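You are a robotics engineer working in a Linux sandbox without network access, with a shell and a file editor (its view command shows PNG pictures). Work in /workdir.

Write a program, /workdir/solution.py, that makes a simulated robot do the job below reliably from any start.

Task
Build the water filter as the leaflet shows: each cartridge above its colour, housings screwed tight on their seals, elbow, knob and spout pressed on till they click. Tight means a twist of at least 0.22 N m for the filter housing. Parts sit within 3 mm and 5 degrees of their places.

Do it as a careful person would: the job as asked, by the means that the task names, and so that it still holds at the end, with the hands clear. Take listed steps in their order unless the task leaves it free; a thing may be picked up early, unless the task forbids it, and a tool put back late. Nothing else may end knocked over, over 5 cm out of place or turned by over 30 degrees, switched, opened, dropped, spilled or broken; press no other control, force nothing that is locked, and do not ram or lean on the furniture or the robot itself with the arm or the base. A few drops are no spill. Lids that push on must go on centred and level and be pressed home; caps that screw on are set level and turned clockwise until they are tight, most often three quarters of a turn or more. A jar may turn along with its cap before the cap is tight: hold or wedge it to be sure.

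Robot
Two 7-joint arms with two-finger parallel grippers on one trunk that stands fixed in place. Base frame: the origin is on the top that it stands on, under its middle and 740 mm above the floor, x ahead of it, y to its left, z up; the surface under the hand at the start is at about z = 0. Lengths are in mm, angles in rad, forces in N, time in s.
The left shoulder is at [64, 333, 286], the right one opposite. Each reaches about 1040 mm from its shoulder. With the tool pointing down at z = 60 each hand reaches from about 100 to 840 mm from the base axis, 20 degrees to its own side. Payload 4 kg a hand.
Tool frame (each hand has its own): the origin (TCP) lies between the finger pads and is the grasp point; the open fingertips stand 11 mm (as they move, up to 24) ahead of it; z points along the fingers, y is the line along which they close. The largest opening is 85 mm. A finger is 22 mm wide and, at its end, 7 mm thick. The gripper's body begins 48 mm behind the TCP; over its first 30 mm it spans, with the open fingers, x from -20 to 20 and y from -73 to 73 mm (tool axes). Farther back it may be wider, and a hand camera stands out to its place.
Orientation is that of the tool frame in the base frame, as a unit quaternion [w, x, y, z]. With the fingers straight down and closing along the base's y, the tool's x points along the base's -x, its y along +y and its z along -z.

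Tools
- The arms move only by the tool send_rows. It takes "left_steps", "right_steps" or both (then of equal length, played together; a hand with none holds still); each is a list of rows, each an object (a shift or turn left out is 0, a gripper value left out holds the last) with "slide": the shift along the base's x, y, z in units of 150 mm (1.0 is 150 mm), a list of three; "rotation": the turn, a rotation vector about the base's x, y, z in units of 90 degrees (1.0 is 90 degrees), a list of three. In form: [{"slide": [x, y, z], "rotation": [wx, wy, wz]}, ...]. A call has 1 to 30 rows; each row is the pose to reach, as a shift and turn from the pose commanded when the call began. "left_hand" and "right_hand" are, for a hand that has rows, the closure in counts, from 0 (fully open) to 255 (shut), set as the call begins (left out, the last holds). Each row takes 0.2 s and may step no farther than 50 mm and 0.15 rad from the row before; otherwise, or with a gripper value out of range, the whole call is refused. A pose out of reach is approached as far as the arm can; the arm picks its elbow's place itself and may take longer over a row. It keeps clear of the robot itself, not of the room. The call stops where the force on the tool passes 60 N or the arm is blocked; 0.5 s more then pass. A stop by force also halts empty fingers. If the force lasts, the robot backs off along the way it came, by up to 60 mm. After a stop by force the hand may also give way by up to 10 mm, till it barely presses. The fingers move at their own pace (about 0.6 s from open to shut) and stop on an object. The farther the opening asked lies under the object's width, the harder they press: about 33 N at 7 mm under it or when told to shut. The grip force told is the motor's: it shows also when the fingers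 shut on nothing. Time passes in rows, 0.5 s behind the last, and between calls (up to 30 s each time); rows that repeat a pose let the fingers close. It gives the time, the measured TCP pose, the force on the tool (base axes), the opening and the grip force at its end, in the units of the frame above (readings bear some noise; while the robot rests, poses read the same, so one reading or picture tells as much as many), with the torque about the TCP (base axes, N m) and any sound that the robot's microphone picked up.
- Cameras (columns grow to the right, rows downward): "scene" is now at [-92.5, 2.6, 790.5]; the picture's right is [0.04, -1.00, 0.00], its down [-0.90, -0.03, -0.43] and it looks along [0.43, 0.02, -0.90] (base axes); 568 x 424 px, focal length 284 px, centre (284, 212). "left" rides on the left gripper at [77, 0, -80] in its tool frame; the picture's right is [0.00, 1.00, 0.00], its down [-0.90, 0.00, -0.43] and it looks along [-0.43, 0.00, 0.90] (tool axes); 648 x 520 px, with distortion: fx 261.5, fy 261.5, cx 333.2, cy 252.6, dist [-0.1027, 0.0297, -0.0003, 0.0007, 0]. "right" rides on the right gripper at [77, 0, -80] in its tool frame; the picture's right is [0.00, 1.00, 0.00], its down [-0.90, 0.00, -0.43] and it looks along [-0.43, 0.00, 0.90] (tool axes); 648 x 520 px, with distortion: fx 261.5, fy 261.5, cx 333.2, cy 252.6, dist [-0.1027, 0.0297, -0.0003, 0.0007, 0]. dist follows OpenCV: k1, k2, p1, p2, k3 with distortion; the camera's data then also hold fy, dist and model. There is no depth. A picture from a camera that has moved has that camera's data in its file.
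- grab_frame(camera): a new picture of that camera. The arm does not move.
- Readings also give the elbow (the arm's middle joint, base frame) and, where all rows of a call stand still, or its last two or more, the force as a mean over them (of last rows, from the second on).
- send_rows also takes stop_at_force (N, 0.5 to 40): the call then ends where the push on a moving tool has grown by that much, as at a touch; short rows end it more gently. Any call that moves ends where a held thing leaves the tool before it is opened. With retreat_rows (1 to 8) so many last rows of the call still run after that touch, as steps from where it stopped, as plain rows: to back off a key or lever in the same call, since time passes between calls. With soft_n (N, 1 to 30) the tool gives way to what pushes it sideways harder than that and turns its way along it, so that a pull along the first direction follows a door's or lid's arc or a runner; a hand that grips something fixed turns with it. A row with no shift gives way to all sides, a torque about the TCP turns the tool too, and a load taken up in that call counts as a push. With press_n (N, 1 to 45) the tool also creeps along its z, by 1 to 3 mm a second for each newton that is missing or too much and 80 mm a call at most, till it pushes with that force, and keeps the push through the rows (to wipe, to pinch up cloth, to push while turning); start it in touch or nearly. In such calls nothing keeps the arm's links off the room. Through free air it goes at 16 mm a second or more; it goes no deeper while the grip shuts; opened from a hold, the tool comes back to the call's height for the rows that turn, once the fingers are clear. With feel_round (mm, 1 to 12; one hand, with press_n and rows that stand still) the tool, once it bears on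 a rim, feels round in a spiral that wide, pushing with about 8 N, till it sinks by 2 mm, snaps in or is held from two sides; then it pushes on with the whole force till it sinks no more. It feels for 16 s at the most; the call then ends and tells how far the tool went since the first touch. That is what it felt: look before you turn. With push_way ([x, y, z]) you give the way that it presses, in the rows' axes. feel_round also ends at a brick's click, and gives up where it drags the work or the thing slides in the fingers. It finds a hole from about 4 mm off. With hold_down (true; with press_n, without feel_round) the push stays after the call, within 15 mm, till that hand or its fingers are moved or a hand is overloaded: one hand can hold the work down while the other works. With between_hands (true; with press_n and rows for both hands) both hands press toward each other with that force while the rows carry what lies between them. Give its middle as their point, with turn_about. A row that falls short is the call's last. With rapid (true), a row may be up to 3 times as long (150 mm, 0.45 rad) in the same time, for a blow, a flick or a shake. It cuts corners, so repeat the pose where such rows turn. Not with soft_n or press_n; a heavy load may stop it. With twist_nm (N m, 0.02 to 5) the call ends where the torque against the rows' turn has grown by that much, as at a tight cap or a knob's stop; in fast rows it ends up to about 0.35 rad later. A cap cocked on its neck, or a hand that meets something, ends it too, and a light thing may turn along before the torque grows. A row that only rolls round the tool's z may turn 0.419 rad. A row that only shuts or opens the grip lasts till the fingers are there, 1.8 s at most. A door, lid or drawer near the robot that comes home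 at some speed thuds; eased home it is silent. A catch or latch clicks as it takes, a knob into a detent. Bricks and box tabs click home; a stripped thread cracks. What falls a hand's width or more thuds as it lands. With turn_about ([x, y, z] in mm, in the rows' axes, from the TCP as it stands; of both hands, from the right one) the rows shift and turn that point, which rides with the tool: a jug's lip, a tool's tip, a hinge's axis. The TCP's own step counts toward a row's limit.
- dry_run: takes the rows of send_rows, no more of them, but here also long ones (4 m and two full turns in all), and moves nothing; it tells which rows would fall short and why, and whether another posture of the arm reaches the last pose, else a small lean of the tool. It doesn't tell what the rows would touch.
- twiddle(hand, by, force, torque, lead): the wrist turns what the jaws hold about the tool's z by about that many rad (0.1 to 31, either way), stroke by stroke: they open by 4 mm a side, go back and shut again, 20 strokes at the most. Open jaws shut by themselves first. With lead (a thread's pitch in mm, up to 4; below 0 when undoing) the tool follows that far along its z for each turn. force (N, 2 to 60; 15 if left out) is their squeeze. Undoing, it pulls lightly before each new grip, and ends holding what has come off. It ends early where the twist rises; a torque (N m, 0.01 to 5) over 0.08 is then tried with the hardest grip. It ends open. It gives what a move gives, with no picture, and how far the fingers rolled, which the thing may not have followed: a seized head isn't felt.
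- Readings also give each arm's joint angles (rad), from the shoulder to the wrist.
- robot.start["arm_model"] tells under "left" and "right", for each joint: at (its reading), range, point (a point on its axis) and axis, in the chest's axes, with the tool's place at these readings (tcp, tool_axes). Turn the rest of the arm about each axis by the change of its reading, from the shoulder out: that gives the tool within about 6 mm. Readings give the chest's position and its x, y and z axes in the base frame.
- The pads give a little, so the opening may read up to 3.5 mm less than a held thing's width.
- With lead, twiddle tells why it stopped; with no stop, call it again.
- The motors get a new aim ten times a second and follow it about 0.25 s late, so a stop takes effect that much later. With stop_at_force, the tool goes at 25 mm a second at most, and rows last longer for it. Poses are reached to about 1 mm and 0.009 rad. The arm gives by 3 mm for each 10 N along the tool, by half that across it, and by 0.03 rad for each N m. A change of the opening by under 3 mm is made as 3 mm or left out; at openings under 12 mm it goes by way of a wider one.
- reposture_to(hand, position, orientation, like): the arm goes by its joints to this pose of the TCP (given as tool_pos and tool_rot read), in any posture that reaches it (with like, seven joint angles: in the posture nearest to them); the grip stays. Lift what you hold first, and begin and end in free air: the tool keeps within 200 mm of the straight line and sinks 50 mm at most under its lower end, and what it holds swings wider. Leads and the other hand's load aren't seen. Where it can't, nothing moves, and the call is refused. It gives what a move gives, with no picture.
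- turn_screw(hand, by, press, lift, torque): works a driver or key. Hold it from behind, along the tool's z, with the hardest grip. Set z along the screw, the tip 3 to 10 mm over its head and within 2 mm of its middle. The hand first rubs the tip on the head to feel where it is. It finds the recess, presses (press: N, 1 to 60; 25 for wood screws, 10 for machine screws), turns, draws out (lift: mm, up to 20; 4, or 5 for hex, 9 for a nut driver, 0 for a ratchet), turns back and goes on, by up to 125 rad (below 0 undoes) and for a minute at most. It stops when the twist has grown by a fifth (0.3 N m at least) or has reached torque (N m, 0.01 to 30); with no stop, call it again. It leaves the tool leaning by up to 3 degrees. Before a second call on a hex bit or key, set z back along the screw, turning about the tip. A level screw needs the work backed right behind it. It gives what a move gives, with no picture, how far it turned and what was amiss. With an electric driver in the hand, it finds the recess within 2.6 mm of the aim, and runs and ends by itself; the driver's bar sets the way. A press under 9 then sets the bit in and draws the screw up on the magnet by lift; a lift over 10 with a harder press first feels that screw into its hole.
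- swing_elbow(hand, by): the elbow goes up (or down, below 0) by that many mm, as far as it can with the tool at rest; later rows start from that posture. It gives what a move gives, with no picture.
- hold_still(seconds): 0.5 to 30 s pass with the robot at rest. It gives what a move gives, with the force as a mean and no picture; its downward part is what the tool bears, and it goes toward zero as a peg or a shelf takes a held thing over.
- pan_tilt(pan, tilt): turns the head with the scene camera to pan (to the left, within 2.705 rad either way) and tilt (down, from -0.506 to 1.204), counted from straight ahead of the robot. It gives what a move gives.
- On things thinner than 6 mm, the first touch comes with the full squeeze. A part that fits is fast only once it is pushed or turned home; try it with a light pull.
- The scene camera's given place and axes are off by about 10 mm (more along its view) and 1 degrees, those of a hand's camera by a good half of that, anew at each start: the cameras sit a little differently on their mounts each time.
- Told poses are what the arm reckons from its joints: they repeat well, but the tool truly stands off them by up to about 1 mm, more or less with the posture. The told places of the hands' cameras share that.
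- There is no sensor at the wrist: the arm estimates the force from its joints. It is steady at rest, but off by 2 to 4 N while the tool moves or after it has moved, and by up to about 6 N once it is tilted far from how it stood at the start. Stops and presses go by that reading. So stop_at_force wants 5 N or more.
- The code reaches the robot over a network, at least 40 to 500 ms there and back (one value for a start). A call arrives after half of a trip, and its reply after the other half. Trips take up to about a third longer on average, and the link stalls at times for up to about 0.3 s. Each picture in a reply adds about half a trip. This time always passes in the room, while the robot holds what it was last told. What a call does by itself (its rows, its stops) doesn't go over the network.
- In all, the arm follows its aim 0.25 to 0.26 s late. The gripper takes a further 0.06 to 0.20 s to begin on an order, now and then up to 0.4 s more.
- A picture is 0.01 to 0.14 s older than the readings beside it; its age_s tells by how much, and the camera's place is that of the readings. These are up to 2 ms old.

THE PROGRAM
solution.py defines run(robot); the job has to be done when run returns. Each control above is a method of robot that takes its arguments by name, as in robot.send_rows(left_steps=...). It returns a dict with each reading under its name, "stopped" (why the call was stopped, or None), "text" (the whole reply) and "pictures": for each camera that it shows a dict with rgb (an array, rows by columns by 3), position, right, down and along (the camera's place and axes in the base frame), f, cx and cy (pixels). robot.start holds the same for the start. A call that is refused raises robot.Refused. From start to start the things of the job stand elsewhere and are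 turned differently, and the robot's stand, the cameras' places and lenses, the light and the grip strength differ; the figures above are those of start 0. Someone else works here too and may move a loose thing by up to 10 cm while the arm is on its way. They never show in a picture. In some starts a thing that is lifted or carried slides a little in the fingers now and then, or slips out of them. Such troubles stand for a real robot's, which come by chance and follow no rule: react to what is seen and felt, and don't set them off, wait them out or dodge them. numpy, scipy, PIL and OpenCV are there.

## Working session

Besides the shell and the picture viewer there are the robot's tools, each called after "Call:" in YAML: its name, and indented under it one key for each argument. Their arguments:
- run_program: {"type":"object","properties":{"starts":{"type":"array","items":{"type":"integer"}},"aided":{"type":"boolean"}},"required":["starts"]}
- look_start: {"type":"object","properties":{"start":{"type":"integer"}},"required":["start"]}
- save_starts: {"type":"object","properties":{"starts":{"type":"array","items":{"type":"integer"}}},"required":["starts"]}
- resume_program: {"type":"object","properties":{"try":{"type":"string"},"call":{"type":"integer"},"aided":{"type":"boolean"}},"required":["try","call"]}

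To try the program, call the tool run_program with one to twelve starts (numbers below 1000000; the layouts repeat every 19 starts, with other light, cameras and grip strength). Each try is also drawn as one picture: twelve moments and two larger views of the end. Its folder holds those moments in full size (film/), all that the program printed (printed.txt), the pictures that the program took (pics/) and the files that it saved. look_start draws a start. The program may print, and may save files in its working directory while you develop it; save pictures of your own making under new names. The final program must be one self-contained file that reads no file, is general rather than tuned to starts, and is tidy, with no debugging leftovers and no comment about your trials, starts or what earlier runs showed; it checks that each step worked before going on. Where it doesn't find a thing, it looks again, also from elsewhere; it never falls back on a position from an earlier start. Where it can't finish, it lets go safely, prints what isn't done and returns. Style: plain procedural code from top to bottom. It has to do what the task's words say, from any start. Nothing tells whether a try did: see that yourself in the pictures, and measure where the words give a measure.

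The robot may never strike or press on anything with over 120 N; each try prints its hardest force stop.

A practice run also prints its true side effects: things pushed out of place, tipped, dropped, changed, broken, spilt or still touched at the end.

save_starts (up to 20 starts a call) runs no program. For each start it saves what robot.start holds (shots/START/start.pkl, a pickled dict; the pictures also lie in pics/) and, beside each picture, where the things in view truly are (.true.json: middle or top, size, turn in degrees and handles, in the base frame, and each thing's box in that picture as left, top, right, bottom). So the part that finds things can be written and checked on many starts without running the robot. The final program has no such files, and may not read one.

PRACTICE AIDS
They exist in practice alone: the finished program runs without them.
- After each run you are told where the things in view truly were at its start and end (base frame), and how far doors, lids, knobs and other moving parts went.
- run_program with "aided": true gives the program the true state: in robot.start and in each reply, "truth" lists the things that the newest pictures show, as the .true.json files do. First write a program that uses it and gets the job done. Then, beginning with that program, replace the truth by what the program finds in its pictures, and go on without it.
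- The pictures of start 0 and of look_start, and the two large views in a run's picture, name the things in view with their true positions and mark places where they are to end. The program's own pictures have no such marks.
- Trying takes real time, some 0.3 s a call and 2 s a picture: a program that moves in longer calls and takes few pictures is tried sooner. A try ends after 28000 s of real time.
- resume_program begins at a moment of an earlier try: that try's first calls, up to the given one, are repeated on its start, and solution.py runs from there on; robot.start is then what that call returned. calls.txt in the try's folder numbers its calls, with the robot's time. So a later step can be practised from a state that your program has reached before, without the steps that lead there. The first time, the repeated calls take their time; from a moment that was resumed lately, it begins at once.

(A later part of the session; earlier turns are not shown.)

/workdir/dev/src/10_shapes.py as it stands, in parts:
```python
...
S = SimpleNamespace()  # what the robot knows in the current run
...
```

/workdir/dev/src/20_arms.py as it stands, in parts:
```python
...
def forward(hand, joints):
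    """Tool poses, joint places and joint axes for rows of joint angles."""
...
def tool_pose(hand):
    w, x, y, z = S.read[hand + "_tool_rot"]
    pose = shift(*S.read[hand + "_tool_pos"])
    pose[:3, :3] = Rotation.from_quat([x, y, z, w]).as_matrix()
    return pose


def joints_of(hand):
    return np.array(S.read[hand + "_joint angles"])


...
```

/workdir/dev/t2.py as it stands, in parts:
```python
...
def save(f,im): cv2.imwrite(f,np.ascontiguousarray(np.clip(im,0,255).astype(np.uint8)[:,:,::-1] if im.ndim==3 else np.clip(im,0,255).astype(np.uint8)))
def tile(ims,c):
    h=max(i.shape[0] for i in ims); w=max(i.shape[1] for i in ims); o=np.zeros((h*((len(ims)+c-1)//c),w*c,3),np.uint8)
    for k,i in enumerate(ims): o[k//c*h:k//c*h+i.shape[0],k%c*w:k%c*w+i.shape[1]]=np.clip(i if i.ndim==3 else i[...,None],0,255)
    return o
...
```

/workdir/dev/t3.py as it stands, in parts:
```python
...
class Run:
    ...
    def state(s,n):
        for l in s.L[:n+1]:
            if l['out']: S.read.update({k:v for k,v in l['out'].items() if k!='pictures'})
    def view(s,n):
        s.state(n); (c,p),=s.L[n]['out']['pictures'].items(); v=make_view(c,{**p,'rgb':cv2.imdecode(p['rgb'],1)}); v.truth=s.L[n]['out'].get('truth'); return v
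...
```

Call:
run_program:
  starts: [12,14,15,16,58,61,74,62,63,64,65,75]
  aided: true

```text
start 12: the program ran to its end; ended at 1639 s after 826 calls; force stops 0; side effects: none; picture: runs/050_start12/film.png
truly, at the start (base frame, mm): housing seal middle [259.0, 341.0, 19.0], turned -97.0 degrees; sediment cartridge middle [231.0, -17.0, 40.0], turned -178.0 degrees; housing seal middle [249.0, 257.0, 19.0], turned -97.0 degrees; carbon cartridge middle [58.0, 140.0, 40.0], turned 47.0 degrees; housing seal middle [238.0, 172.0, 19.0], turned -97.0 degrees; mineral cartridge middle [468.0, 354.0, 40.0], turned -8.0 degrees; filter housing middle [337.0, 494.0, 26.0], turned 5.0 degrees; filter housing middle [140.0, 494.0, 26.0], turned 20.0 degrees; filter housing middle [459.0, 435.0, 26.0], turned -23.0 degrees; inlet elbow middle [473.0, 514.0, 8.0], turned 41.0 degrees; valve knob middle [146.0, 278.0, 12.0], turned -62.0 degrees; swivel spout middle [448.0, 43.0, 9.0], turned 21.0 degrees; tap cover middle [400.0, -135.0, 19.0], turned -90.0 degrees; knurled clamp ring middle [320.0, -140.0, 12.0], turned -90.0 degrees; new tap cartridge middle [243.0, -145.0, 37.0], turned -90.0 degrees; filter base middle [365.0, 260.0, 25.0], turned -90.0 degrees
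truly, at the end (base frame, mm): housing seal middle [364.0, 260.0, 36.0], turned -67.0 degrees; sediment cartridge middle [364.0, 345.0, 74.0], turned -96.0 degrees; housing seal middle [365.0, 345.0, 36.0], turned -64.0 degrees; carbon cartridge middle [363.0, 260.0, 74.0], turned 0.0 degrees; housing seal middle [364.0, 175.0, 36.0], turned -62.0 degrees; mineral cartridge middle [363.0, 175.0, 74.0], turned -31.0 degrees; filter housing middle [364.0, 260.0, 85.0], turned 109.0 degrees; filter housing middle [364.0, 345.0, 85.0], turned 119.0 degrees; filter housing middle [363.0, 175.0, 85.0], turned -163.0 degrees; inlet elbow middle [430.0, 357.0, 8.0], turned 8.0 degrees; valve knob middle [339.0, 117.0, 50.0], turned -92.0 degrees; swivel spout middle [448.0, 43.0, 9.0], turned 21.0 degrees
black cartridge: the black cartridge slipped out of the fingers
housing: the housing is not where it was
elbow: the elbow slipped out of the fingers
elbow: no grip found for the elbow
elbow: no grip found for the elbow
elbow: no grip found for the elbow
elbow: no grip found for the elbow
elbow: no grip found for the elbow
elbow: no grip found for the elbow
elbow: no grip found for the elbow
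elbow: no grip found for the elbow
Not done: elbow, spout
real 2250 cpu 327

start 14: the program ran to its end; ended at 1515 s after 869 calls; force stops 0; side effects: none; picture: runs/050_start14/film.png
truly, at the start (base frame, mm): housing seal middle [247.0, 342.0, 19.0], turned -89.0 degrees; sediment cartridge middle [442.0, 113.0, 40.0], turned 0.0 degrees; housing seal middle [248.0, 257.0, 19.0], turned -89.0 degrees; carbon cartridge middle [341.0, -9.0, 40.0], turned 151.0 degrees; housing seal middle [249.0, 172.0, 19.0], turned -89.0 degrees; mineral cartridge middle [456.0, 42.0, 40.0], turned 47.0 degrees; filter housing middle [324.0, 599.0, 26.0], turned -70.0 degrees; filter housing middle [143.0, 477.0, 26.0], turned -151.0 degrees; filter housing middle [265.0, 490.0, 26.0], turned 171.0 degrees; inlet elbow middle [161.0, 253.0, 8.0], turned 153.0 degrees; valve knob middle [332.0, -82.0, 12.0], turned -156.0 degrees; swivel spout middle [140.0, 98.0, 9.0], turned 75.0 degrees; filter base middle [365.0, 260.0, 25.0], turned -90.0 degrees; filter leaflet middle [583.0, 328.0, 133.0], turned -88.0 degrees; tap cover middle [400.0, -135.0, 19.0], turned -90.0 degrees; knurled clamp ring middle [320.0, -140.0, 12.0], turned -90.0 degrees
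truly, at the end (base frame, mm): housing seal middle [364.0, 260.0, 36.0], turned -62.0 degrees; sediment cartridge middle [363.0, 345.0, 74.0], turned 61.0 degrees; housing seal middle [364.0, 345.0, 36.0], turned -60.0 degrees; carbon cartridge middle [364.0, 260.0, 74.0], turned -163.0 degrees; housing seal middle [364.0, 175.0, 36.0], turned -62.0 degrees; mineral cartridge middle [364.0, 175.0, 74.0], turned 69.0 degrees; filter housing middle [363.0, 345.0, 85.0], turned 144.0 degrees; filter housing middle [364.0, 175.0, 85.0], turned 162.0 degrees; filter housing middle [364.0, 260.0, 85.0], turned 105.0 degrees; inlet elbow middle [355.0, 403.0, 57.0], turned -90.0 degrees; valve knob middle [340.0, 117.0, 50.0], turned 111.0 degrees; swivel spout middle [365.0, 115.0, 101.0], turned -89.0 degrees
housing: the housing is not where it was
real 2006 cpu 282

start 15: the program ran to its end; ended at 1787 s after 889 calls; force stops 0; side effects: none; picture: runs/050_start15/film.png
truly, at the start (base frame, mm): housing seal middle [250.0, 130.0, 19.0], turned -92.0 degrees; sediment cartridge middle [451.0, -48.0, 40.0], turned 28.0 degrees; housing seal middle [247.0, 45.0, 19.0], turned -92.0 degrees; carbon cartridge middle [134.0, 93.0, 40.0], turned -75.0 degrees; housing seal middle [243.0, -40.0, 19.0], turned -92.0 degrees; mineral cartridge middle [134.0, -197.0, 40.0], turned 151.0 degrees; filter housing middle [402.0, 305.0, 26.0], turned -33.0 degrees; filter housing middle [362.0, 454.0, 26.0], turned -29.0 degrees; filter housing middle [313.0, 329.0, 26.0], turned -155.0 degrees; inlet elbow middle [208.0, 370.0, 8.0], turned 78.0 degrees; valve knob middle [401.0, -226.0, 12.0], turned 145.0 degrees; swivel spout middle [173.0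, -18.0, 9.0], turned -135.0 degrees; filter base middle [365.0, 60.0, 25.0], turned -90.0 degrees; filter leaflet middle [595.0, 68.0, 133.0], turned -91.0 degrees; seal board middle [247.0, 45.0, 12.0], turned -92.0 degrees; tap cover middle [400.0, -335.0, 19.0], turned -90.0 degrees
truly, at the end (base frame, mm): sediment cartridge middle [365.0, 145.0, 74.0], turned 60.0 degrees; carbon cartridge middle [364.0, 60.0, 74.0], turned -100.0 degrees; mineral cartridge middle [364.0, -25.0, 74.0], turned -150.0 degrees; filter housing middle [364.0, -25.0, 85.0], turned 180.0 degrees; filter housing middle [365.0, 60.0, 85.0], turned 65.0 degrees; filter housing middle [365.0, 145.0, 85.0], turned -61.0 degrees; inlet elbow middle [357.0, 203.0, 57.0], turned -92.0 degrees; valve knob middle [340.0, -83.0, 50.0], turned 118.0 degrees; swivel spout middle [365.0, -86.0, 101.0], turned -89.0 degrees
real 2176 cpu 305

start 16: the program ran to its end; ended at 2985 s after 1795 calls; force stops 0; side effects: none; picture: runs/050_start16/film.png
truly, at the start (base frame, mm): housing seal middle [251.0, 425.0, 19.0], turned -86.0 degrees; sediment cartridge middle [162.0, 334.0, 40.0], turned -50.0 degrees; housing seal middle [258.0, 340.0, 19.0], turned -86.0 degrees; carbon cartridge middle [301.0, 129.0, 40.0], turned 108.0 degrees; housing seal middle [264.0, 255.0, 19.0], turned -86.0 degrees; mineral cartridge middle [132.0, -38.0, 40.0], turned -131.0 degrees; filter housing middle [305.0, 665.0, 26.0], turned 106.0 degrees; filter housing middle [187.0, 701.0, 26.0], turned 85.0 degrees; inlet elbow middle [461.0, 424.0, 8.0], turned 178.0 degrees; valve knob middle [442.0, 62.0, 12.0], turned -48.0 degrees; swivel spout middle [367.0, 28.0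, 9.0], turned -35.0 degrees; tap cover middle [428.0, -46.0, 19.0], turned -89.0 degrees; knurled clamp ring middle [348.0, -53.0, 12.0], turned -89.0 degrees; new tap cartridge middle [243.0, -45.0, 37.0], turned -90.0 degrees; tap handle middle [450.0, -145.0, 13.0], turned -90.0 degrees; slip washer middle [240.0, -110.0, 3.0], turned -90.0 degrees
truly, at the end (base frame, mm): housing seal middle [364.0, 361.0, 37.0], turned -117.0 degrees; sediment cartridge middle [306.0, 440.0, 42.0], turned -112.0 degrees; housing seal middle [365.0, 445.0, 37.0], turned -58.0 degrees; carbon cartridge middle [301.0, 129.0, 40.0], turned 108.0 degrees; housing seal middle [366.0, 275.0, 37.0], turned -88.0 degrees; mineral cartridge middle [132.0, -38.0, 40.0], turned -131.0 degrees; filter housing middle [305.0, 665.0, 26.0], turned 106.0 degrees; filter housing middle [187.0, 701.0, 26.0], turned 85.0 degrees; filter housing middle [103.0, 538.0, 26.0], turned 83.0 degrees; inlet elbow middle [461.0, 424.0, 8.0], turned 178.0 degrees; valve knob middle [442.0, 62.0, 12.0], turned -48.0 degrees; swivel spout middle [367.0, 28.0, 9.0], turned -35.0 degrees
seal: the seal slipped out of the fingers
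white cartridge: the white cartridge slipped out of the fingers
white cartridge: the white cartridge is not where it was
white cartridge: the white cartridge is not where it was
white cartridge: the white cartridge was not found
white cartridge: the white cartridge was not found
white cartridge: the white cartridge was not found
white cartridge: the white cartridge was not found
white cartridge: the white cartridge was not found
white cartridge: the white cartridge was not found
Not done: white cartridge, black cartridge, orange cartridge, housing, housing, housing, knob, elbow, spout
real 2896 cpu 651

start 58: the program ran to its end; ended at 1950 s after 1025 calls; force stops 0; side effects: none; picture: runs/050_start58/film.png
truly, at the start (base frame, mm): housing seal middle [163.0, 5.0, 19.0], turned -94.0 degrees; sediment cartridge middle [-17.0, -194.0, 40.0], turned -36.0 degrees; housing seal middle [158.0, -80.0, 19.0], turned -94.0 degrees; carbon cartridge middle [337.0, -266.0, 40.0], turned -51.0 degrees; housing seal middle [152.0, -165.0, 19.0], turned -94.0 degrees; mineral cartridge middle [353.0, -58.0, 40.0], turned -163.0 degrees; filter housing middle [306.0, 250.0, 26.0], turned -47.0 degrees; filter housing middle [292.0, 362.0, 26.0], turned -154.0 degrees; filter housing middle [76.0, 223.0, 26.0], turned -173.0 degrees; inlet elbow middle [214.0, 365.0, 8.0], turned 141.0 degrees; valve knob middle [51.0, -238.0, 12.0], turned -154.0 degrees; swivel spout middle [353.0, 50.0, 9.0], turned -89.0 degrees; filter leaflet middle [511.0, 29.0, 133.0], turned -90.0 degrees; filter base middle [265.0, 10.0, 25.0], turned -90.0 degrees; seal board middle [158.0, -80.0, 12.0], turned -94.0 degrees
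truly, at the end (base frame, mm): sediment cartridge middle [264.0, 95.0, 74.0], turned 16.0 degrees; carbon cartridge middle [265.0, 10.0, 74.0], turned -25.0 degrees; housing seal middle [264.0, -74.0, 36.0], turned -68.0 degrees; mineral cartridge middle [265.0, -76.0, 74.0], turned -147.0 degrees; filter housing middle [264.0, 95.0, 85.0], turned 108.0 degrees; filter housing middle [265.0, -75.0, 85.0], turned -39.0 degrees; filter housing middle [264.0, 10.0, 85.0], turned -60.0 degrees; inlet elbow middle [255.0, 153.0, 57.0], turned -90.0 degrees; valve knob middle [241.0, -133.0, 50.0], turned -62.0 degrees; swivel spout middle [266.0, -135.0, 101.0], turned -90.0 degrees
housing: the right arm does not take the posture asked
housing: no clear way for the right arm
housing: the right arm does not take the posture asked
housing: no clear way for the right arm
housing: the right arm does not take the posture asked
real 2527 cpu 421

start 61: the program ran to its end; ended at 5375 s after 2473 calls; force stops 0; side effects: tap cover was pushed out of place; picture: runs/050_start61/film.png
truly, at the start (base frame, mm): housing seal middle [206.0, 131.0, 19.0], turned -93.0 degrees; sediment cartridge middle [168.0, -257.0, 40.0], turned 29.0 degrees; housing seal middle [202.0, 46.0, 19.0], turned -93.0 degrees; carbon cartridge middle [465.0, 76.0, 40.0], turned -53.0 degrees; housing seal middle [198.0, -39.0, 19.0], turned -93.0 degrees; mineral cartridge middle [318.0, -172.0, 40.0], turned 124.0 degrees; filter housing middle [460.0, 175.0, 26.0], turned -85.0 degrees; filter housing middle [90.0, 200.0, 26.0], turned -68.0 degrees; filter housing middle [413.0, 300.0, 26.0], turned -93.0 degrees; inlet elbow middle [313.0, 413.0, 8.0], turned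 31.0 degrees; valve knob middle [460.0, -122.0, 12.0], turned -25.0 degrees; swivel spout middle [206.0, -134.0, 12.0], turned -94.0 degrees; filter base middle [365.0, 60.0, 25.0], turned -90.0 degrees; filter leaflet middle [612.0, 78.0, 133.0], turned -89.0 degrees; seal board middle [202.0, 46.0, 12.0], turned -93.0 degrees; tap cover middle [400.0, -335.0, 19.0], turned -90.0 degrees
truly, at the end (base frame, mm): sediment cartridge middle [365.0, 145.0, 74.0], turned 57.0 degrees; carbon cartridge middle [364.0, 60.0, 74.0], turned -45.0 degrees; mineral cartridge middle [365.0, -24.0, 74.0], turned 151.0 degrees; filter housing middle [365.0, -25.0, 85.0], turned -81.0 degrees; filter housing middle [364.0, 60.0, 85.0], turned -113.0 degrees; filter housing middle [364.0, 145.0, 85.0], turned 167.0 degrees; inlet elbow middle [355.0, 203.0, 57.0], turned -90.0 degrees; valve knob middle [341.0, -83.0, 50.0], turned 33.0 degrees; swivel spout middle [182.0, -141.0, 13.0], turned -118.0 degrees
Could not get a view: the right arm does not take the posture asked
housing: the housing slipped out of the fingers
housing: the housing is not where it was
housing: the housing does not go down into its place
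housing: the housing does not go down into its place
housing: the housing does not go down into its place
housing: the housing does not go down into its place
housing: the housing does not go down into its place
housing: the housing does not go down into its place
housing: the housing slipped out of the fingers
spout: the spout is not where it was
Could not get a view: no clear way for the left arm
spout: the spout was not found
spout: the spout was not found
Could not get a view: no clear way for the left arm
spout: the spout was not found
spout: the spout slipped out of the fingers
Could not get a view: the right arm does not take the posture asked
Could not get a view: stopped (left hand): the arm was blocked (upper arm on something outside); the commanded pose is now the measured one
spout: the spout was not found
spout: the spout is not where it was
spout: the spout is not where it was
spout: no grip found for the spout
Not done: spout
real 5079 cpu 1879

start 74: the program ran to its end; ended at 1603 s after 824 calls; force stops 0; side effects: none; picture: runs/050_start74/film.png
truly, at the start (base frame, mm): housing seal middle [255.0, 376.0, 19.0], turned -96.0 degrees; sediment cartridge middle [458.0, 156.0, 40.0], turned -88.0 degrees; housing seal middle [245.0, 291.0, 19.0], turned -96.0 degrees; carbon cartridge middle [465.0, 93.0, 40.0], turned -129.0 degrees; housing seal middle [236.0, 207.0, 19.0], turned -96.0 degrees; mineral cartridge middle [432.0, 26.0, 40.0], turned 34.0 degrees; filter housing middle [413.0, 601.0, 26.0], turned 47.0 degrees; filter housing middle [111.0, 476.0, 26.0], turned 72.0 degrees; filter housing middle [433.0, 474.0, 26.0], turned -60.0 degrees; inlet elbow middle [476.0, 275.0, 8.0], turned 86.0 degrees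; valve knob middle [390.0, -45.0, 12.0], turned 7.0 degrees; swivel spout middle [230.0, 119.0, 12.0], turned -48.0 degrees; tap cover middle [400.0, -135.0, 19.0], turned -90.0 degrees; filter base middle [365.0, 260.0, 25.0], turned -90.0 degrees; knurled clamp ring middle [320.0, -140.0, 12.0], turned -90.0 degrees; new tap cartridge middle [243.0, -145.0, 37.0], turned -90.0 degrees
truly, at the end (base frame, mm): housing seal middle [365.0, 175.0, 36.0], turned -80.0 degrees; sediment cartridge middle [364.0, 345.0, 74.0], turned -57.0 degrees; housing seal middle [366.0, 346.0, 36.0], turned -68.0 degrees; carbon cartridge middle [365.0, 259.0, 74.0], turned -120.0 degrees; housing seal middle [365.0, 260.0, 36.0], turned -68.0 degrees; mineral cartridge middle [364.0, 175.0, 74.0], turned 65.0 degrees; filter housing middle [365.0, 175.0, 85.0], turned 62.0 degrees; filter housing middle [365.0, 260.0, 85.0], turned 50.0 degrees; filter housing middle [365.0, 345.0, 85.0], turned 140.0 degrees; inlet elbow middle [356.0, 403.0, 57.0], turned -91.0 degrees; valve knob middle [341.0, 117.0, 50.0], turned 4.0 degrees; swivel spout middle [367.0, 115.0, 101.0], turned -91.0 degrees
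real 2050 cpu 274

start 62: the program ran to its end; ended at 1788 s after 982 calls; force stops 0; side effects: none; picture: runs/050_start62/film.png
truly, at the start (base frame, mm): housing seal middle [249.0, 151.0, 19.0], turned -89.0 degrees; sediment cartridge middle [136.0, 13.0, 40.0], turned 61.0 degrees; housing seal middle [251.0, 66.0, 19.0], turned -89.0 degrees; carbon cartridge middle [174.0, -157.0, 40.0], turned 36.0 degrees; housing seal middle [253.0, -19.0, 19.0], turned -89.0 degrees; mineral cartridge middle [252.0, -164.0, 40.0], turned 157.0 degrees; filter housing middle [202.0, 408.0, 26.0], turned -37.0 degrees; filter housing middle [140.0, 125.0, 26.0], turned 68.0 degrees; filter housing middle [371.0, 378.0, 26.0], turned -2.0 degrees; inlet elbow middle [461.0, 290.0, 8.0], turned -116.0 degrees; valve knob middle [160.0, -91.0, 12.0], turned 24.0 degrees; swivel spout middle [481.0, 4.0, 9.0], turned -120.0 degrees; filter base middle [365.0, 60.0, 25.0], turned -90.0 degrees; filter leaflet middle [609.0, 60.0, 133.0], turned -90.0 degrees; seal board middle [251.0, 66.0, 12.0], turned -89.0 degrees; tap cover middle [400.0, -335.0, 19.0], turned -90.0 degrees
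truly, at the end (base frame, mm): housing seal middle [365.0, -26.0, 36.0], turned -113.0 degrees; sediment cartridge middle [365.0, 145.0, 74.0], turned 29.0 degrees; carbon cartridge middle [365.0, 60.0, 74.0], turned 103.0 degrees; mineral cartridge middle [365.0, -25.0, 74.0], turned -179.0 degrees; filter housing middle [365.0, 145.0, 85.0], turned 125.0 degrees; filter housing middle [365.0, -25.0, 85.0], turned -162.0 degrees; filter housing middle [365.0, 60.0, 85.0], turned 83.0 degrees; inlet elbow middle [357.0, 203.0, 57.0], turned -91.0 degrees; valve knob middle [341.0, -83.0, 50.0], turned 51.0 degrees; swivel spout middle [366.0, -85.0, 101.0], turned -91.0 degrees
seal: the housing is not where it was
real 2241 cpu 313

start 63: the program ran to its end; ended at 2005 s after 959 calls; force stops 0; side effects: none; picture: runs/050_start63/film.png
truly, at the start (base frame, mm): housing seal middle [245.0, 159.0, 19.0], turned -85.0 degrees; sediment cartridge middle [466.0, 32.0, 40.0], turned -56.0 degrees; housing seal middle [253.0, 74.0, 19.0], turned -85.0 degrees; carbon cartridge middle [457.0, -37.0, 40.0], turned -64.0 degrees; housing seal middle [261.0, -10.0, 19.0], turned -85.0 degrees; mineral cartridge middle [167.0, 189.0, 40.0], turned 163.0 degrees; filter housing middle [427.0, 382.0, 26.0], turned 69.0 degrees; filter housing middle [248.0, 343.0, 26.0], turned 98.0 degrees; filter housing middle [269.0, 458.0, 26.0], turned 41.0 degrees; inlet elbow middle [465.0, 442.0, 8.0], turned -85.0 degrees; valve knob middle [402.0, -169.0, 12.0], turned -65.0 degrees; swivel spout middle [466.0, -116.0, 9.0], turned -140.0 degrees; filter base middle [365.0, 110.0, 25.0], turned -90.0 degrees; seal board middle [253.0, 74.0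, 12.0], turned -85.0 degrees; filter leaflet middle [609.0, 110.0, 133.0], turned -90.0 degrees; tap cover middle [400.0, -285.0, 19.0], turned -90.0 degrees
truly, at the end (base frame, mm): sediment cartridge middle [363.0, 196.0, 74.0], turned -23.0 degrees; carbon cartridge middle [364.0, 110.0, 74.0], turned -68.0 degrees; housing seal middle [363.0, 26.0, 36.0], turned -57.0 degrees; mineral cartridge middle [364.0, 25.0, 74.0], turned 146.0 degrees; filter housing middle [363.0, 110.0, 85.0], turned 104.0 degrees; filter housing middle [363.0, 195.0, 85.0], turned -3.0 degrees; filter housing middle [363.0, 25.0, 85.0], turned 167.0 degrees; inlet elbow middle [355.0, 253.0, 57.0], turned -92.0 degrees; valve knob middle [339.0, -33.0, 50.0], turned -39.0 degrees; swivel spout middle [365.0, -35.0, 101.0], turned -89.0 degrees
housing: no clear way for the left arm
real 2372 cpu 360

start 64: the program ran to its end; ended at 2019 s after 949 calls; force stops 1, the hardest at 75 N; side effects: none; picture: runs/050_start64/film.png
truly, at the start (base frame, mm): housing seal middle [259.0, 87.0, 19.0], turned -95.0 degrees; sediment cartridge middle [441.0, -222.0, 40.0], turned 141.0 degrees; housing seal middle [251.0, 3.0, 19.0], turned -95.0 degrees; carbon cartridge middle [75.0, -200.0, 40.0], turned -174.0 degrees; housing seal middle [244.0, -82.0, 19.0], turned -95.0 degrees; mineral cartridge middle [451.0, -14.0, 40.0], turned 120.0 degrees; filter housing middle [399.0, 299.0, 26.0], turned 140.0 degrees; filter housing middle [376.0, 418.0, 26.0], turned -110.0 degrees; filter housing middle [197.0, 302.0, 26.0], turned -49.0 degrees; inlet elbow middle [248.0, 192.0, 9.0], turned 52.0 degrees; valve knob middle [319.0, -245.0, 12.0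], turned -57.0 degrees; swivel spout middle [160.0, 70.0, 9.0], turned 17.0 degrees; filter base middle [365.0, 60.0, 25.0], turned -90.0 degrees; seal board middle [251.0, 3.0, 12.0], turned -95.0 degrees; filter leaflet middle [609.0, 60.0, 133.0], turned -90.0 degrees; tap cover middle [400.0, -335.0, 19.0], turned -90.0 degrees
truly, at the end (base frame, mm): housing seal middle [363.0, 145.0, 36.0], turned -65.0 degrees; sediment cartridge middle [364.0, 146.0, 74.0], turned 162.0 degrees; housing seal middle [364.0, 61.0, 36.0], turned -80.0 degrees; carbon cartridge middle [364.0, 60.0, 74.0], turned -123.0 degrees; housing seal middle [364.0, -24.0, 36.0], turned -57.0 degrees; mineral cartridge middle [365.0, -25.0, 74.0], turned 107.0 degrees; filter housing middle [364.0, -24.0, 85.0], turned -165.0 degrees; filter housing middle [364.0, 61.0, 85.0], turned 91.0 degrees; filter housing middle [363.0, 146.0, 85.0], turned 88.0 degrees; inlet elbow middle [355.0, 203.0, 57.0], turned -88.0 degrees; valve knob middle [340.0, -83.0, 50.0], turned 178.0 degrees; swivel spout middle [366.0, -85.0, 101.0], turned -90.0 degrees
black cartridge: the black cartridge does not go down into its place
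housing: stopped (left hand): the force on the tool passed its limit at 75 N (the readings are from after the stop); the commanded pose is now the measured one
elbow: the elbow does not go down into its place
real 2304 cpu 312

start 65: the program ran to its end; ended at 1915 s after 923 calls; force stops 0; side effects: none; picture: runs/050_start65/film.png
truly, at the start (base frame, mm): housing seal middle [222.0, 162.0, 19.0], turned -86.0 degrees; sediment cartridge middle [395.0, -168.0, 40.0], turned -13.0 degrees; housing seal middle [228.0, 78.0, 19.0], turned -86.0 degrees; carbon cartridge middle [113.0, -53.0, 40.0], turned -97.0 degrees; housing seal middle [233.0, -7.0, 19.0], turned -86.0 degrees; mineral cartridge middle [454.0, -16.0, 40.0], turned -169.0 degrees; filter housing middle [179.0, 319.0, 26.0], turned 28.0 degrees; filter housing middle [441.0, 399.0, 26.0], turned -60.0 degrees; filter housing middle [316.0, 407.0, 26.0], turned 145.0 degrees; inlet elbow middle [341.0, 294.0, 8.0], turned -56.0 degrees; valve knob middle [366.0, -248.0, 12.0], turned 32.0 degrees; swivel spout middle [276.0, -237.0, 9.0], turned -166.0 degrees; filter base middle [365.0, 60.0, 25.0], turned -90.0 degrees; filter leaflet middle [607.0, 84.0, 133.0], turned -87.0 degrees; seal board middle [228.0, 78.0, 12.0], turned -86.0 degrees
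truly, at the end (base frame, mm): sediment cartridge middle [366.0, 145.0, 74.0], turned 12.0 degrees; housing seal middle [365.0, 145.0, 36.0], turned -50.0 degrees; carbon cartridge middle [365.0, 60.0, 74.0], turned -46.0 degrees; housing seal middle [365.0, 61.0, 36.0], turned -86.0 degrees; mineral cartridge middle [365.0, -25.0, 74.0], turned -163.0 degrees; filter housing middle [365.0, 60.0, 85.0], turned 56.0 degrees; filter housing middle [365.0, 145.0, 85.0], turned 56.0 degrees; filter housing middle [365.0, -25.0, 85.0], turned 55.0 degrees; inlet elbow middle [357.0, 203.0, 57.0], turned -88.0 degrees; valve knob middle [340.0, -83.0, 50.0], turned -87.0 degrees; swivel spout middle [366.0, -84.0, 101.0], turned -92.0 degrees
real 2286 cpu 324

start 75: the program ran to its end; ended at 1016 s after 472 calls; force stops 0; side effects: none; picture: runs/050_start75/film.png
truly, at the start (base frame, mm): housing seal middle [202.0, 162.0, 19.0], turned -90.0 degrees; sediment cartridge middle [99.0, -147.0, 40.0], turned 115.0 degrees; housing seal middle [201.0, 77.0, 19.0], turned -90.0 degrees; carbon cartridge middle [200.0, -160.0, 40.0], turned 154.0 degrees; housing seal middle [201.0, -8.0, 19.0], turned -90.0 degrees; mineral cartridge middle [406.0, -167.0, 40.0], turned -88.0 degrees; filter housing middle [415.0, -32.0, 26.0], turned 5.0 degrees; filter housing middle [321.0, 355.0, 26.0], turned 92.0 degrees; filter housing middle [412.0, 126.0, 26.0], turned -161.0 degrees; inlet elbow middle [110.0, 165.0, 8.0], turned -88.0 degrees; valve knob middle [395.0, -281.0, 12.0], turned -112.0 degrees; swivel spout middle [16.0, -134.0, 9.0], turned -28.0 degrees; filter leaflet middle [559.0, 10.0, 133.0], turned -90.0 degrees; filter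 base middle [315.0, 10.0, 25.0], turned -90.0 degrees; tap cover middle [350.0, -385.0, 19.0], turned -90.0 degrees; knurled clamp ring middle [270.0, -390.0, 12.0], turned -90.0 degrees
truly, at the end (base frame, mm): housing seal middle [315.0, -74.0, 37.0], turned -59.0 degrees; sediment cartridge middle [313.0, 95.0, 74.0], turned 168.0 degrees; housing seal middle [315.0, 10.0, 37.0], turned -89.0 degrees; carbon cartridge middle [314.0, 10.0, 74.0], turned -173.0 degrees; housing seal middle [313.0, 95.0, 37.0], turned -62.0 degrees; mineral cartridge middle [314.0, -75.0, 74.0], turned -94.0 degrees; filter housing middle [475.0, 314.0, 26.0], turned 90.0 degrees; filter housing middle [321.0, 355.0, 26.0], turned 92.0 degrees; filter housing middle [189.0, -172.0, 26.0], turned 97.0 degrees; inlet elbow middle [110.0, 165.0, 8.0], turned -88.0 degrees; valve knob middle [395.0, -281.0, 12.0], turned -112.0 degrees; swivel spout middle [16.0, -134.0, 9.0], turned -28.0 degrees; new tap cartridge middle [193.0, -395.0, 37.0], turned -90.0 degrees; knurled clamp ring middle [270.0, -390.0, 12.0], turned -90.0 degrees; filter base middle [314.0, 10.0, 25.0], turned -90.0 degrees; seal board middle [203.0, 76.0, 12.0], turned -91.0 degrees
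housing: no clear way for the left arm
housing: no clear way for the left arm
housing: no clear way for the left arm
housing: no clear way for the left arm
housing: no clear way for the left arm
housing: no clear way for the left arm
housing: no clear way for the left arm
housing: no clear way for the left arm
housing: no clear way for the left arm
Not done: housing, housing, housing, knob, elbow, spout
Could not draw back: no clear way for the left arm
real 2224 cpu 455
```

```bash
cd /workdir/runs; grep -v 'guess\|confirm\|found ' 050_start75/dbg.txt | tail -32 | cut -c1-180
```

```text
 371 p371  573.3 held 16 prior orange cartridge 0.66 at 314.0,-75.2,97.8 tilt 0.4 yaw 0.9 | err 0.0,-0.2,0.8 true tilt 0 yaw -94.0
 375 p371  583.4   send_rows left {'press_n': 8} p [314.3, -75.0, 112.9] F [-0.1, 2.3, 7.2] w 33.3   
 378 p378  586.3 seated orange cartridge 0.00 at 314.2,-75.1,74.0 tilt 0.0 yaw 0.4 | err 0.2,-0.1,0.0 true tilt 0 yaw -94.0
 378 p378  586.3 move housing left (2, 105, 180, 0) open 73.0 last False cost 17.1
 390 p388  627.2   send_rows left {'left_hand': 255} p [412.2, 125.3, 35.1] F [-0.1, 0.8, -0.2] w 50.1   
 391 p391  627.2 looks housing 0.00 at 411.7,125.1,27.9 tilt 91.8 yaw -70.6 | err -0.3,0.1,1.9 true tilt 92 yaw 158.0
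 393 p393  629.9 held 1 prior housing 0.84 at 412.8,124.8,76.7 tilt 91.8 yaw -70.6 | err -0.2,-0.2,0.7 true tilt 92 yaw 158.0
 401 p401  639.4 held 1 prior housing 0.85 at 190.2,-179.9,130.9 tilt 91.6 yaw -90.1 | err 0.2,0.1,-0.1 true tilt 91 yaw 137.0
 404 p404  643.7 held 1 prior housing 0.80 at 189.7,-179.9,34.2 tilt 92.1 yaw -89.8 | err -0.3,-0.9,0.2 true tilt 92 yaw 145.0
 410 p410  649.8 move housing left (1, 35, 0, 0) open 73.0 last False cost 9.0
 411 p410  655.3 SETBACK no clear way for the left arm
 412 p410  683.2 move housing left (1, 35, 0, 0) open 73.0 last False cost 9.0
 413 p410  687.7 SETBACK no clear way for the left arm
 414 p410  714.3 move housing left (1, 35, 0, 0) open 73.0 last False cost 10.1
 415 p410  718.6 SETBACK no clear way for the left arm
 416 p410  741.8 move housing left (1, 35, 0, 0) open 73.0 last False cost 10.6
 417 p410  746.9 SETBACK no clear way for the left arm
 417 p410  746.9 move housing left (1, 35, 0, 0) open 73.0 last False cost 10.2
 418 p410  776.7 SETBACK no clear way for the left arm
 418 p410  776.7 move housing left (1, 35, 0, 0) open 73.0 last False cost 12.7
 419 p410  805.2 SETBACK no clear way for the left arm
 419 p410  805.2 move housing left (1, 45, 0, 0) open 73.0 last False cost 13.2
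 420 p410  831.4 SETBACK no clear way for the left arm
 420 p410  831.4 move housing left (1, 45, 0, 0) open 73.0 last False cost 12.0
 421 p410  854.9 SETBACK no clear way for the left arm
 421 p410  854.9 move housing left (1, 35, 0, 0) open 73.0 last False cost 12.8
 464 p462  948.5   send_rows left {'left_hand': 255} p [165.7, -178.1, 31.0] F [-0.5, 2.5, 0.1] w 50.7   
 465 p465  948.5 looks housing 0.00 at 188.7,-177.7,27.4 tilt 91.0 yaw -90.0 | err -0.3,0.3,0.4 true tilt 92 yaw 103.0
 467 p467  951.6 held 16 prior housing 0.80 at 189.6,-177.5,76.6 tilt 91.3 yaw -90.2 | err -0.4,0.5,-0.4 true tilt 92 yaw 103.0
 467 p467  951.6 SETBACK no clear way for the left arm
 469 p469  983.2 held 1 prior housing 0.81 at 189.0,-178.1,181.1 tilt 91.2 yaw -90.2 | err -1.0,-0.1,0.1 true tilt 92 yaw 103.0
 470 p469 1013.6   send_rows left {'stop_at_force': 8} p [166.6, -178.6, 31.0] F [-0.9, 3.4, 0.2] w 50.7  stopped in row 27 (left hand): the force on the tool changed by as much as
```

```bash
cd /workdir/runs; grep -v 'guess\|confirm\| found ' 050_start58/dbg.txt | grep -B2 -A1 'SETBACK' | grep -v REFUSED | cut -c1-150; grep -B7 -A4 'SETBACK' 050_start64/dbg.txt | cut -c1-220
```

```text
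 470 p470  844.3 held 16 prior housing 0.67 at 76.0,222.5,76.8 tilt 92.0 yaw -82.9 | err -0.0,-0.5,0.8 true tilt 92 yaw -169.0
 470 p470  844.3 SLID housing 0.79 at 75.9,223.0,74.9 tilt 92.1 yaw -82.9 | err -0.1,0.0,-1.1 true tilt 92 yaw -169.0
 499 p470  906.9 SETBACK the right arm does not take the posture asked
 500 p500  906.9 held 1 prior housing 0.84 at 116.3,246.7,475.1 tilt 120.8 yaw -49.6 | err -0.7,0.7,0.1 true tilt 121 yaw -105.0
 500 p500  906.9 SETBACK no clear way for the right arm
 501 p501  906.9 held 1 prior housing 0.84 at 116.3,246.7,475.1 tilt 120.8 yaw -49.6 | err -0.7,0.7,0.1 true tilt 121 yaw -105.0
 506 p501  944.9 SETBACK the right arm does not take the posture asked
 507 p507  944.9 held 1 prior housing 0.86 at 214.1,148.7,426.0 tilt 132.0 yaw -83.5 | err 0.1,0.7,-1.0 true tilt 132 yaw -166.0
 507 p507  944.9 SETBACK no clear way for the right arm
 508 p508  944.9 held 1 prior housing 0.88 at 214.1,148.7,426.0 tilt 132.0 yaw -83.5 | err 0.1,0.7,-1.0 true tilt 132 yaw -166.0
 531 p508 1020.4 SETBACK the right arm does not take the posture asked
 532 p532 1020.4 held 16 prior housing 0.78 at 59.5,-636.8,528.4 tilt 107.0 yaw 31.7 | err -0.5,1.2,-0.6 true tilt 107 yaw -72.0
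 326 p326  614.0 SLID black cartridge 0.61 at 365.1,59.4,112.1 tilt 1.3 yaw 59.9 | err -0.9,-8.6,22.1 true tilt 3 yaw -119.0
 326 p326  614.0 confirm filter base 0.89 at 364.5,60.7,25.0 tilt 0.0 yaw 0.2 | err 0.5,-0.3,0.0 true tilt 0 yaw -90.0
 329 p326  621.8   send_rows left {'stop_at_force': 8} p [364.2, 72.5, 134.9] F [0.9, 1.2, 2.7] w 32.3  stopped in row 4 (left hand): the force on the tool changed by as much as was asked; the commanded pose now li 
 330 p326  624.2   send_rows left {'press_n': 6} p [363.6, 72.3, 135.0] F [0.5, 1.2, 5.2] w 32.3   
 331 p326  641.3   send_rows left {'press_n': 10, 'feel_round': 5} p [363.3, 66.9, 134.6] F [3.1, 0.6, 8.4] w 32.3   
 332 p332  641.3 held 16 prior black cartridge 0.33 at 363.4,53.9,94.7 tilt 0.4 yaw 60.2 | err -0.6,-9.1,4.7 true tilt 6 yaw -120.0
 332 p332  641.3 SLID black cartridge 0.61 at 363.5,58.8,93.0 tilt 0.2 yaw 60.2 | err -0.5,-4.2,3.0 true tilt 6 yaw -120.0
 332 p332  641.3 SETBACK the black cartridge does not go down into its place
 334 p334  646.3 held 16 prior black cartridge 0.52 at 359.1,60.5,129.3 tilt 0.6 yaw 60.1 | err 0.1,-3.5,3.3 true tilt 6 yaw -120.0
 338 p338  655.1 held 16 prior black cartridge 0.42 at 460.0,65.9,80.1 tilt 0.1 yaw 60.2 | err 0.0,-4.1,3.1 true tilt 6 yaw -120.0
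 338 p338  655.1 SLID black cartridge 0.68 at 460.2,69.8,79.6 tilt 6.0 yaw 60.1 | err 0.2,-0.2,2.6 true tilt 6 yaw -120.0
 341 p341  661.4 held 1 prior black cartridge 0.78 at 459.8,66.3,47.7 tilt 0.3 yaw 60.3 | err -0.2,0.3,2.7 true tilt 1 yaw -120.0
--
 569 p569 1247.5 confirm housing 0.81 at 398.5,299.2,26.3 tilt 91.7 yaw -130.0 | err -0.5,0.2,0.3 true tilt 92 yaw 140.0
 571 p571 1250.2 confirm housing 0.82 at 398.5,298.5,26.3 tilt 91.7 yaw -129.8 | err -0.5,-0.5,0.3 true tilt 92 yaw 140.0
 573 p571 1255.1   send_rows left {'left_hand': 255} p [384.3, 310.4, 34.4] F [0.1, 1.3, 1.7] w 50.0   
 574 p574 1255.1 confirm housing 0.74 at 398.8,298.8,26.6 tilt 91.8 yaw -130.8 | err -0.2,0.8,0.6 true tilt 92 yaw 110.0
 574 p574 1255.1 looks housing 0.00 at 397.6,299.4,27.9 tilt 91.2 yaw -130.3 | err -1.4,1.4,1.9 true tilt 92 yaw 110.0
 576 p576 1258.3 held 1 prior housing 0.81 at 399.5,299.0,76.4 tilt 91.6 yaw -130.7 | err 0.5,0.0,0.4 true tilt 92 yaw 110.0
 584 p576 1273.9   reposture_to left {} p [523.4, 44.5, 445.0] F [-18.2, 3.5, -24.5] w 50.0  stopped (left hand): the force on the tool passed its limit at 75 N (the readings are from after the stop); th 
 584 p576 1273.9 SETBACK stopped (left hand): the force on the tool passed its limit at 75 N (the readings are from after the stop); the commanded pose is now the measured one
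 585 p585 1273.9 held 16 prior housing 0.19 at 526.2,24.5,444.4 tilt 98.3 yaw -179.4 | err -45.8,33.5,-161.6 true tilt 102 yaw 164.0
 585 p585 1273.9 SLID housing 0.42 at 533.8,22.1,443.3 tilt 98.4 yaw -179.7 | err -38.2,31.1,-162.7 true tilt 102 yaw 164.0
 595 p595 1294.0 held 16 prior housing 0.23 at 399.6,-189.4,151.2 tilt 0.2 yaw 89.9 | err -3.4,-4.4,0.2 true tilt 5 yaw -178.0
 595 p595 1294.0 SLID housing 0.63 at 406.1,-186.9,148.5 tilt 2.2 yaw 90.1 | err 3.1,-1.9,-2.5 true tilt 5 yaw -178.0
--
 713 p713 1574.5 confirm seal board 0.53 at 247.1,0.8,12.0 tilt 0.0 yaw -6.7 | err 1.1,0.8,-0.0 true tilt 0 yaw -98.0
 716 p716 1579.6 held 16 prior elbow 0.58 at 256.7,151.5,53.5 tilt 0.2 yaw 173.2 | err -0.3,-0.5,2.5 true tilt 18 yaw -116.0
 716 p716 1579.6 confirm seal board 0.39 at 247.3,0.2,12.0 tilt 0.0 yaw -6.9 | err 1.3,0.2,-0.0 true tilt 0 yaw -98.0
 719 p716 1586.8   send_rows left {'stop_at_force': 8} p [253.3, 132.2, 65.2] F [0.6, -1.6, -1.5] w 35.9  stopped in row 7 (left hand): the force on the tool changed by as much as was asked; the commanded pose now li 
 720 p716 1589.2   send_rows left {'press_n': 6} p [253.3, 132.6, 64.9] F [0.0, -4.0, 4.1] w 35.9   
 721 p716 1592.8   send_rows left {'press_n': 10, 'feel_round': 5} p [254.5, 132.6, 59.5] F [0.9, 0.6, -1.2] w 35.9  stopped in row 8 (left hand): it sank and bears again, or is held from two sides; the commanded pose is
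 722 p722 1592.8 held 16 prior elbow 0.54 at 257.0,149.7,41.0 tilt 0.6 yaw 173.1 | err -1.0,-0.3,3.0 true tilt 19 yaw -116.0
 722 p722 1592.8 SETBACK the elbow does not go down into its place
 724 p724 1597.1 held 16 prior elbow 0.59 at 257.0,149.5,76.3 tilt 0.6 yaw 173.1 | err -1.0,-0.5,3.3 true tilt 19 yaw -116.0
 738 p738 1624.5 held 16 prior elbow 0.59 at 250.0,268.9,43.9 tilt 90.0 yaw 90.0 | err 3.0,0.9,0.9 true tilt 72 yaw 134.0
 741 p741 1629.2 held 16 prior elbow 0.56 at 249.9,269.8,16.6 tilt 90.1 yaw 90.0 | err 2.9,0.8,0.6 true tilt 72 yaw 134.0
 747 p747 1638.7 confirm elbow 0.97 at 251.5,266.8,9.0 tilt 89.9 yaw 89.7 | err 1.5,-0.2,1.0 true tilt 90 yaw 90.0
```

```bash
cd /workdir/dev; cat > /tmp/v1.py <<'E'
exec(open('/workdir/dev/t3.py').read())
R_=Run('050_start64')
for n in range(576,586):
    l=R_.L[n]; o=l['out']
    if l['name']!='grab_frame' and o:
        R_.state(n); q=joints_of('left'); t,p,a=forward('left',q); print(n,l['name'],np.round(q,2),o['left_tool_pos'],'z',t[0,:3,2].round(2),'x',t[0,:3,0].round(2),'elbow',o['left_elbow'],'wrist',p[0,5].round(),o['left_contact_force'],o['clock'], l['args'].get('position'), np.round(l['args'].get('like',[0]),2))
print(R_.L[584]['out']['text'][:600]); print(joints_of('right'),tool_pose('right')[:3,3],S.wall)
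save('/tmp/a.png',tile([R_.view(585).rgb,R_.view(R_.pics[0]).rgb],2))
E
python /tmp/v1.py
```

```text
577 reposture_to [-2.2  -0.62 -1.73  2.35 -1.36  0.88 -0.79] [431.8, 286.0, 135.3] z [ 0.36 -0.13 -0.92] x [-0.51  0.8  -0.32] elbow [197.8, 121.0, 624.0] wrist [320. 327. 421.] [0.2, 2.9, 0.0] 1261.7 [431.29912773434154, 286.07537324049224, 135.1117484863591] [-2.21 -0.6  -1.75  2.35 -1.36  0.85 -0.79]
578 reposture_to [-1.94 -0.51 -1.62  2.3  -1.38  0.75 -0.71] [468.7, 249.1, 195.8] z [ 0.51 -0.14 -0.85] x [-0.29  0.9  -0.32] elbow [124.0, 128.0, 649.9] wrist [310. 294. 458.] [0.6, 3.0, 0.4] 1263.7 [468.2592042346699, 249.22198675564013, 195.22049228320407] [-1.94 -0.49 -1.64  2.3  -1.37  0.72 -0.72]
579 reposture_to [-1.66 -0.39 -1.52  2.26 -1.4   0.59 -0.65] [492.7, 207.0, 257.0] z [ 0.63 -0.2  -0.75] x [-0.09  0.94 -0.32] elbow [63.9, 163.9, 673.1] wrist [298. 268. 491.] [0.7, 3.3, 0.7] 1265.4 [492.5706977045653, 207.42800438382042, 257.3508264870296] [-1.67 -0.38 -1.53  2.26 -1.39  0.59 -0.65]
580 reposture_to [-1.4  -0.26 -1.42  2.2  -1.39  0.45 -0.59] [507.2, 166.6, 314.8] z [ 0.7  -0.28 -0.66] x [ 0.08  0.95 -0.31] elbow [30.0, 217.8, 691.0] wrist [291. 253. 519.] [0.6, 4.2, 0.8] 1267.1 [506.478225084468, 167.2506104316422, 314.0293936548481] [-1.4  -0.26 -1.42  2.21 -1.4   0.45 -0.57]
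581 reposture_to [-1.1  -0.14 -1.29  2.16 -1.39  0.3  -0.53] [514.6, 131.5, 358.8] z [ 0.73 -0.36 -0.58] x [ 0.21  0.93 -0.3 ] elbow [21.0, 275.0, 700.9] wrist [288. 242. 538.] [1.4, 3.8, 0.2] 1269.0 [514.9594165977072, 131.11024242771663, 358.41840930900906] [-1.14 -0.15 -1.31  2.16 -1.42  0.32 -0.5 ]
582 reposture_to [-0.77 -0.04 -1.11  2.11 -1.39  0.18 -0.48] [521.8, 96.9, 385.8] z [ 0.73 -0.43 -0.53] x [ 0.31  0.9  -0.3 ] elbow [39.1, 321.9, 706.2] wrist [295. 230. 549.] [1.5, 3.3, 1.5] 1270.8 [522.2381001140111, 97.04028257329375, 385.2346987807973] [-0.87 -0.04 -1.2   2.11 -1.44  0.19 -0.43]
583 reposture_to [-0.57  0.06 -1.05  2.06 -1.46  0.06 -0.35] [530.8, 61.3, 394.5] z [ 0.72 -0.48 -0.5 ] x [ 0.38  0.88 -0.29] elbow [73.1, 348.9, 705.9] wrist [307. 209. 550.] [2.3, 4.9, 1.7] 1272.6 [529.216843808766, 60.66214238852493, 391.4423998755819] [-0.6   0.07 -1.09  2.07 -1.45  0.05 -0.35]
584 reposture_to [-0.62 -0.05 -1.03  2.04 -1.68  0.21 -0.15] [523.4, 44.5, 445.0] z [ 0.75 -0.53 -0.41] x [ 0.45  0.85 -0.27] elbow [32.1, 320.9, 706.0] wrist [293. 207. 571.] [-18.2, 3.5, -24.5] 1273.9 [532.9355152302772, 18.176111009857635, 376.62564124909846] [-0.33  0.19 -0.98  2.02 -1.47 -0.08 -0.28]
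clock: 1273.9
left_tool_pos: [523.4, 44.5, 445.0]
left_tool_rot: [0.515, 0.678, 0.494, 0.175]
left_contact_force: [-18.2, 3.5, -24.5]
left_torque: [-1.74, -2.35, 0.18]
left_grip_width: 50.0
left_grip_force: 40.4
left_joint angles: [-0.623, -0.054, -1.033, 2.042, -1.684, 0.206, -0.147]
left_elbow: [32.1, 320.9, 706.0]
right_tool_pos: [525.6, -314.6, 896.9]
right_tool_rot: [0.633, 0.21, 0.745, 0.028]
right_contact_force: [-1.2, -4.1, -0.4]
right_torque: [0.23, 0.13, 0.56]
right_grip_width: 60.1
right_grip_force: 0.1
right_joint angles: [-0.15, 0.028, -0.654, 0.621, 0.763, 1.281, 2.4]
right_elbow
[-0.15  0.03 -0.65  0.62  0.76  1.28  2.4 ] [ 525.6 -314.6  896.9] 506.0
```

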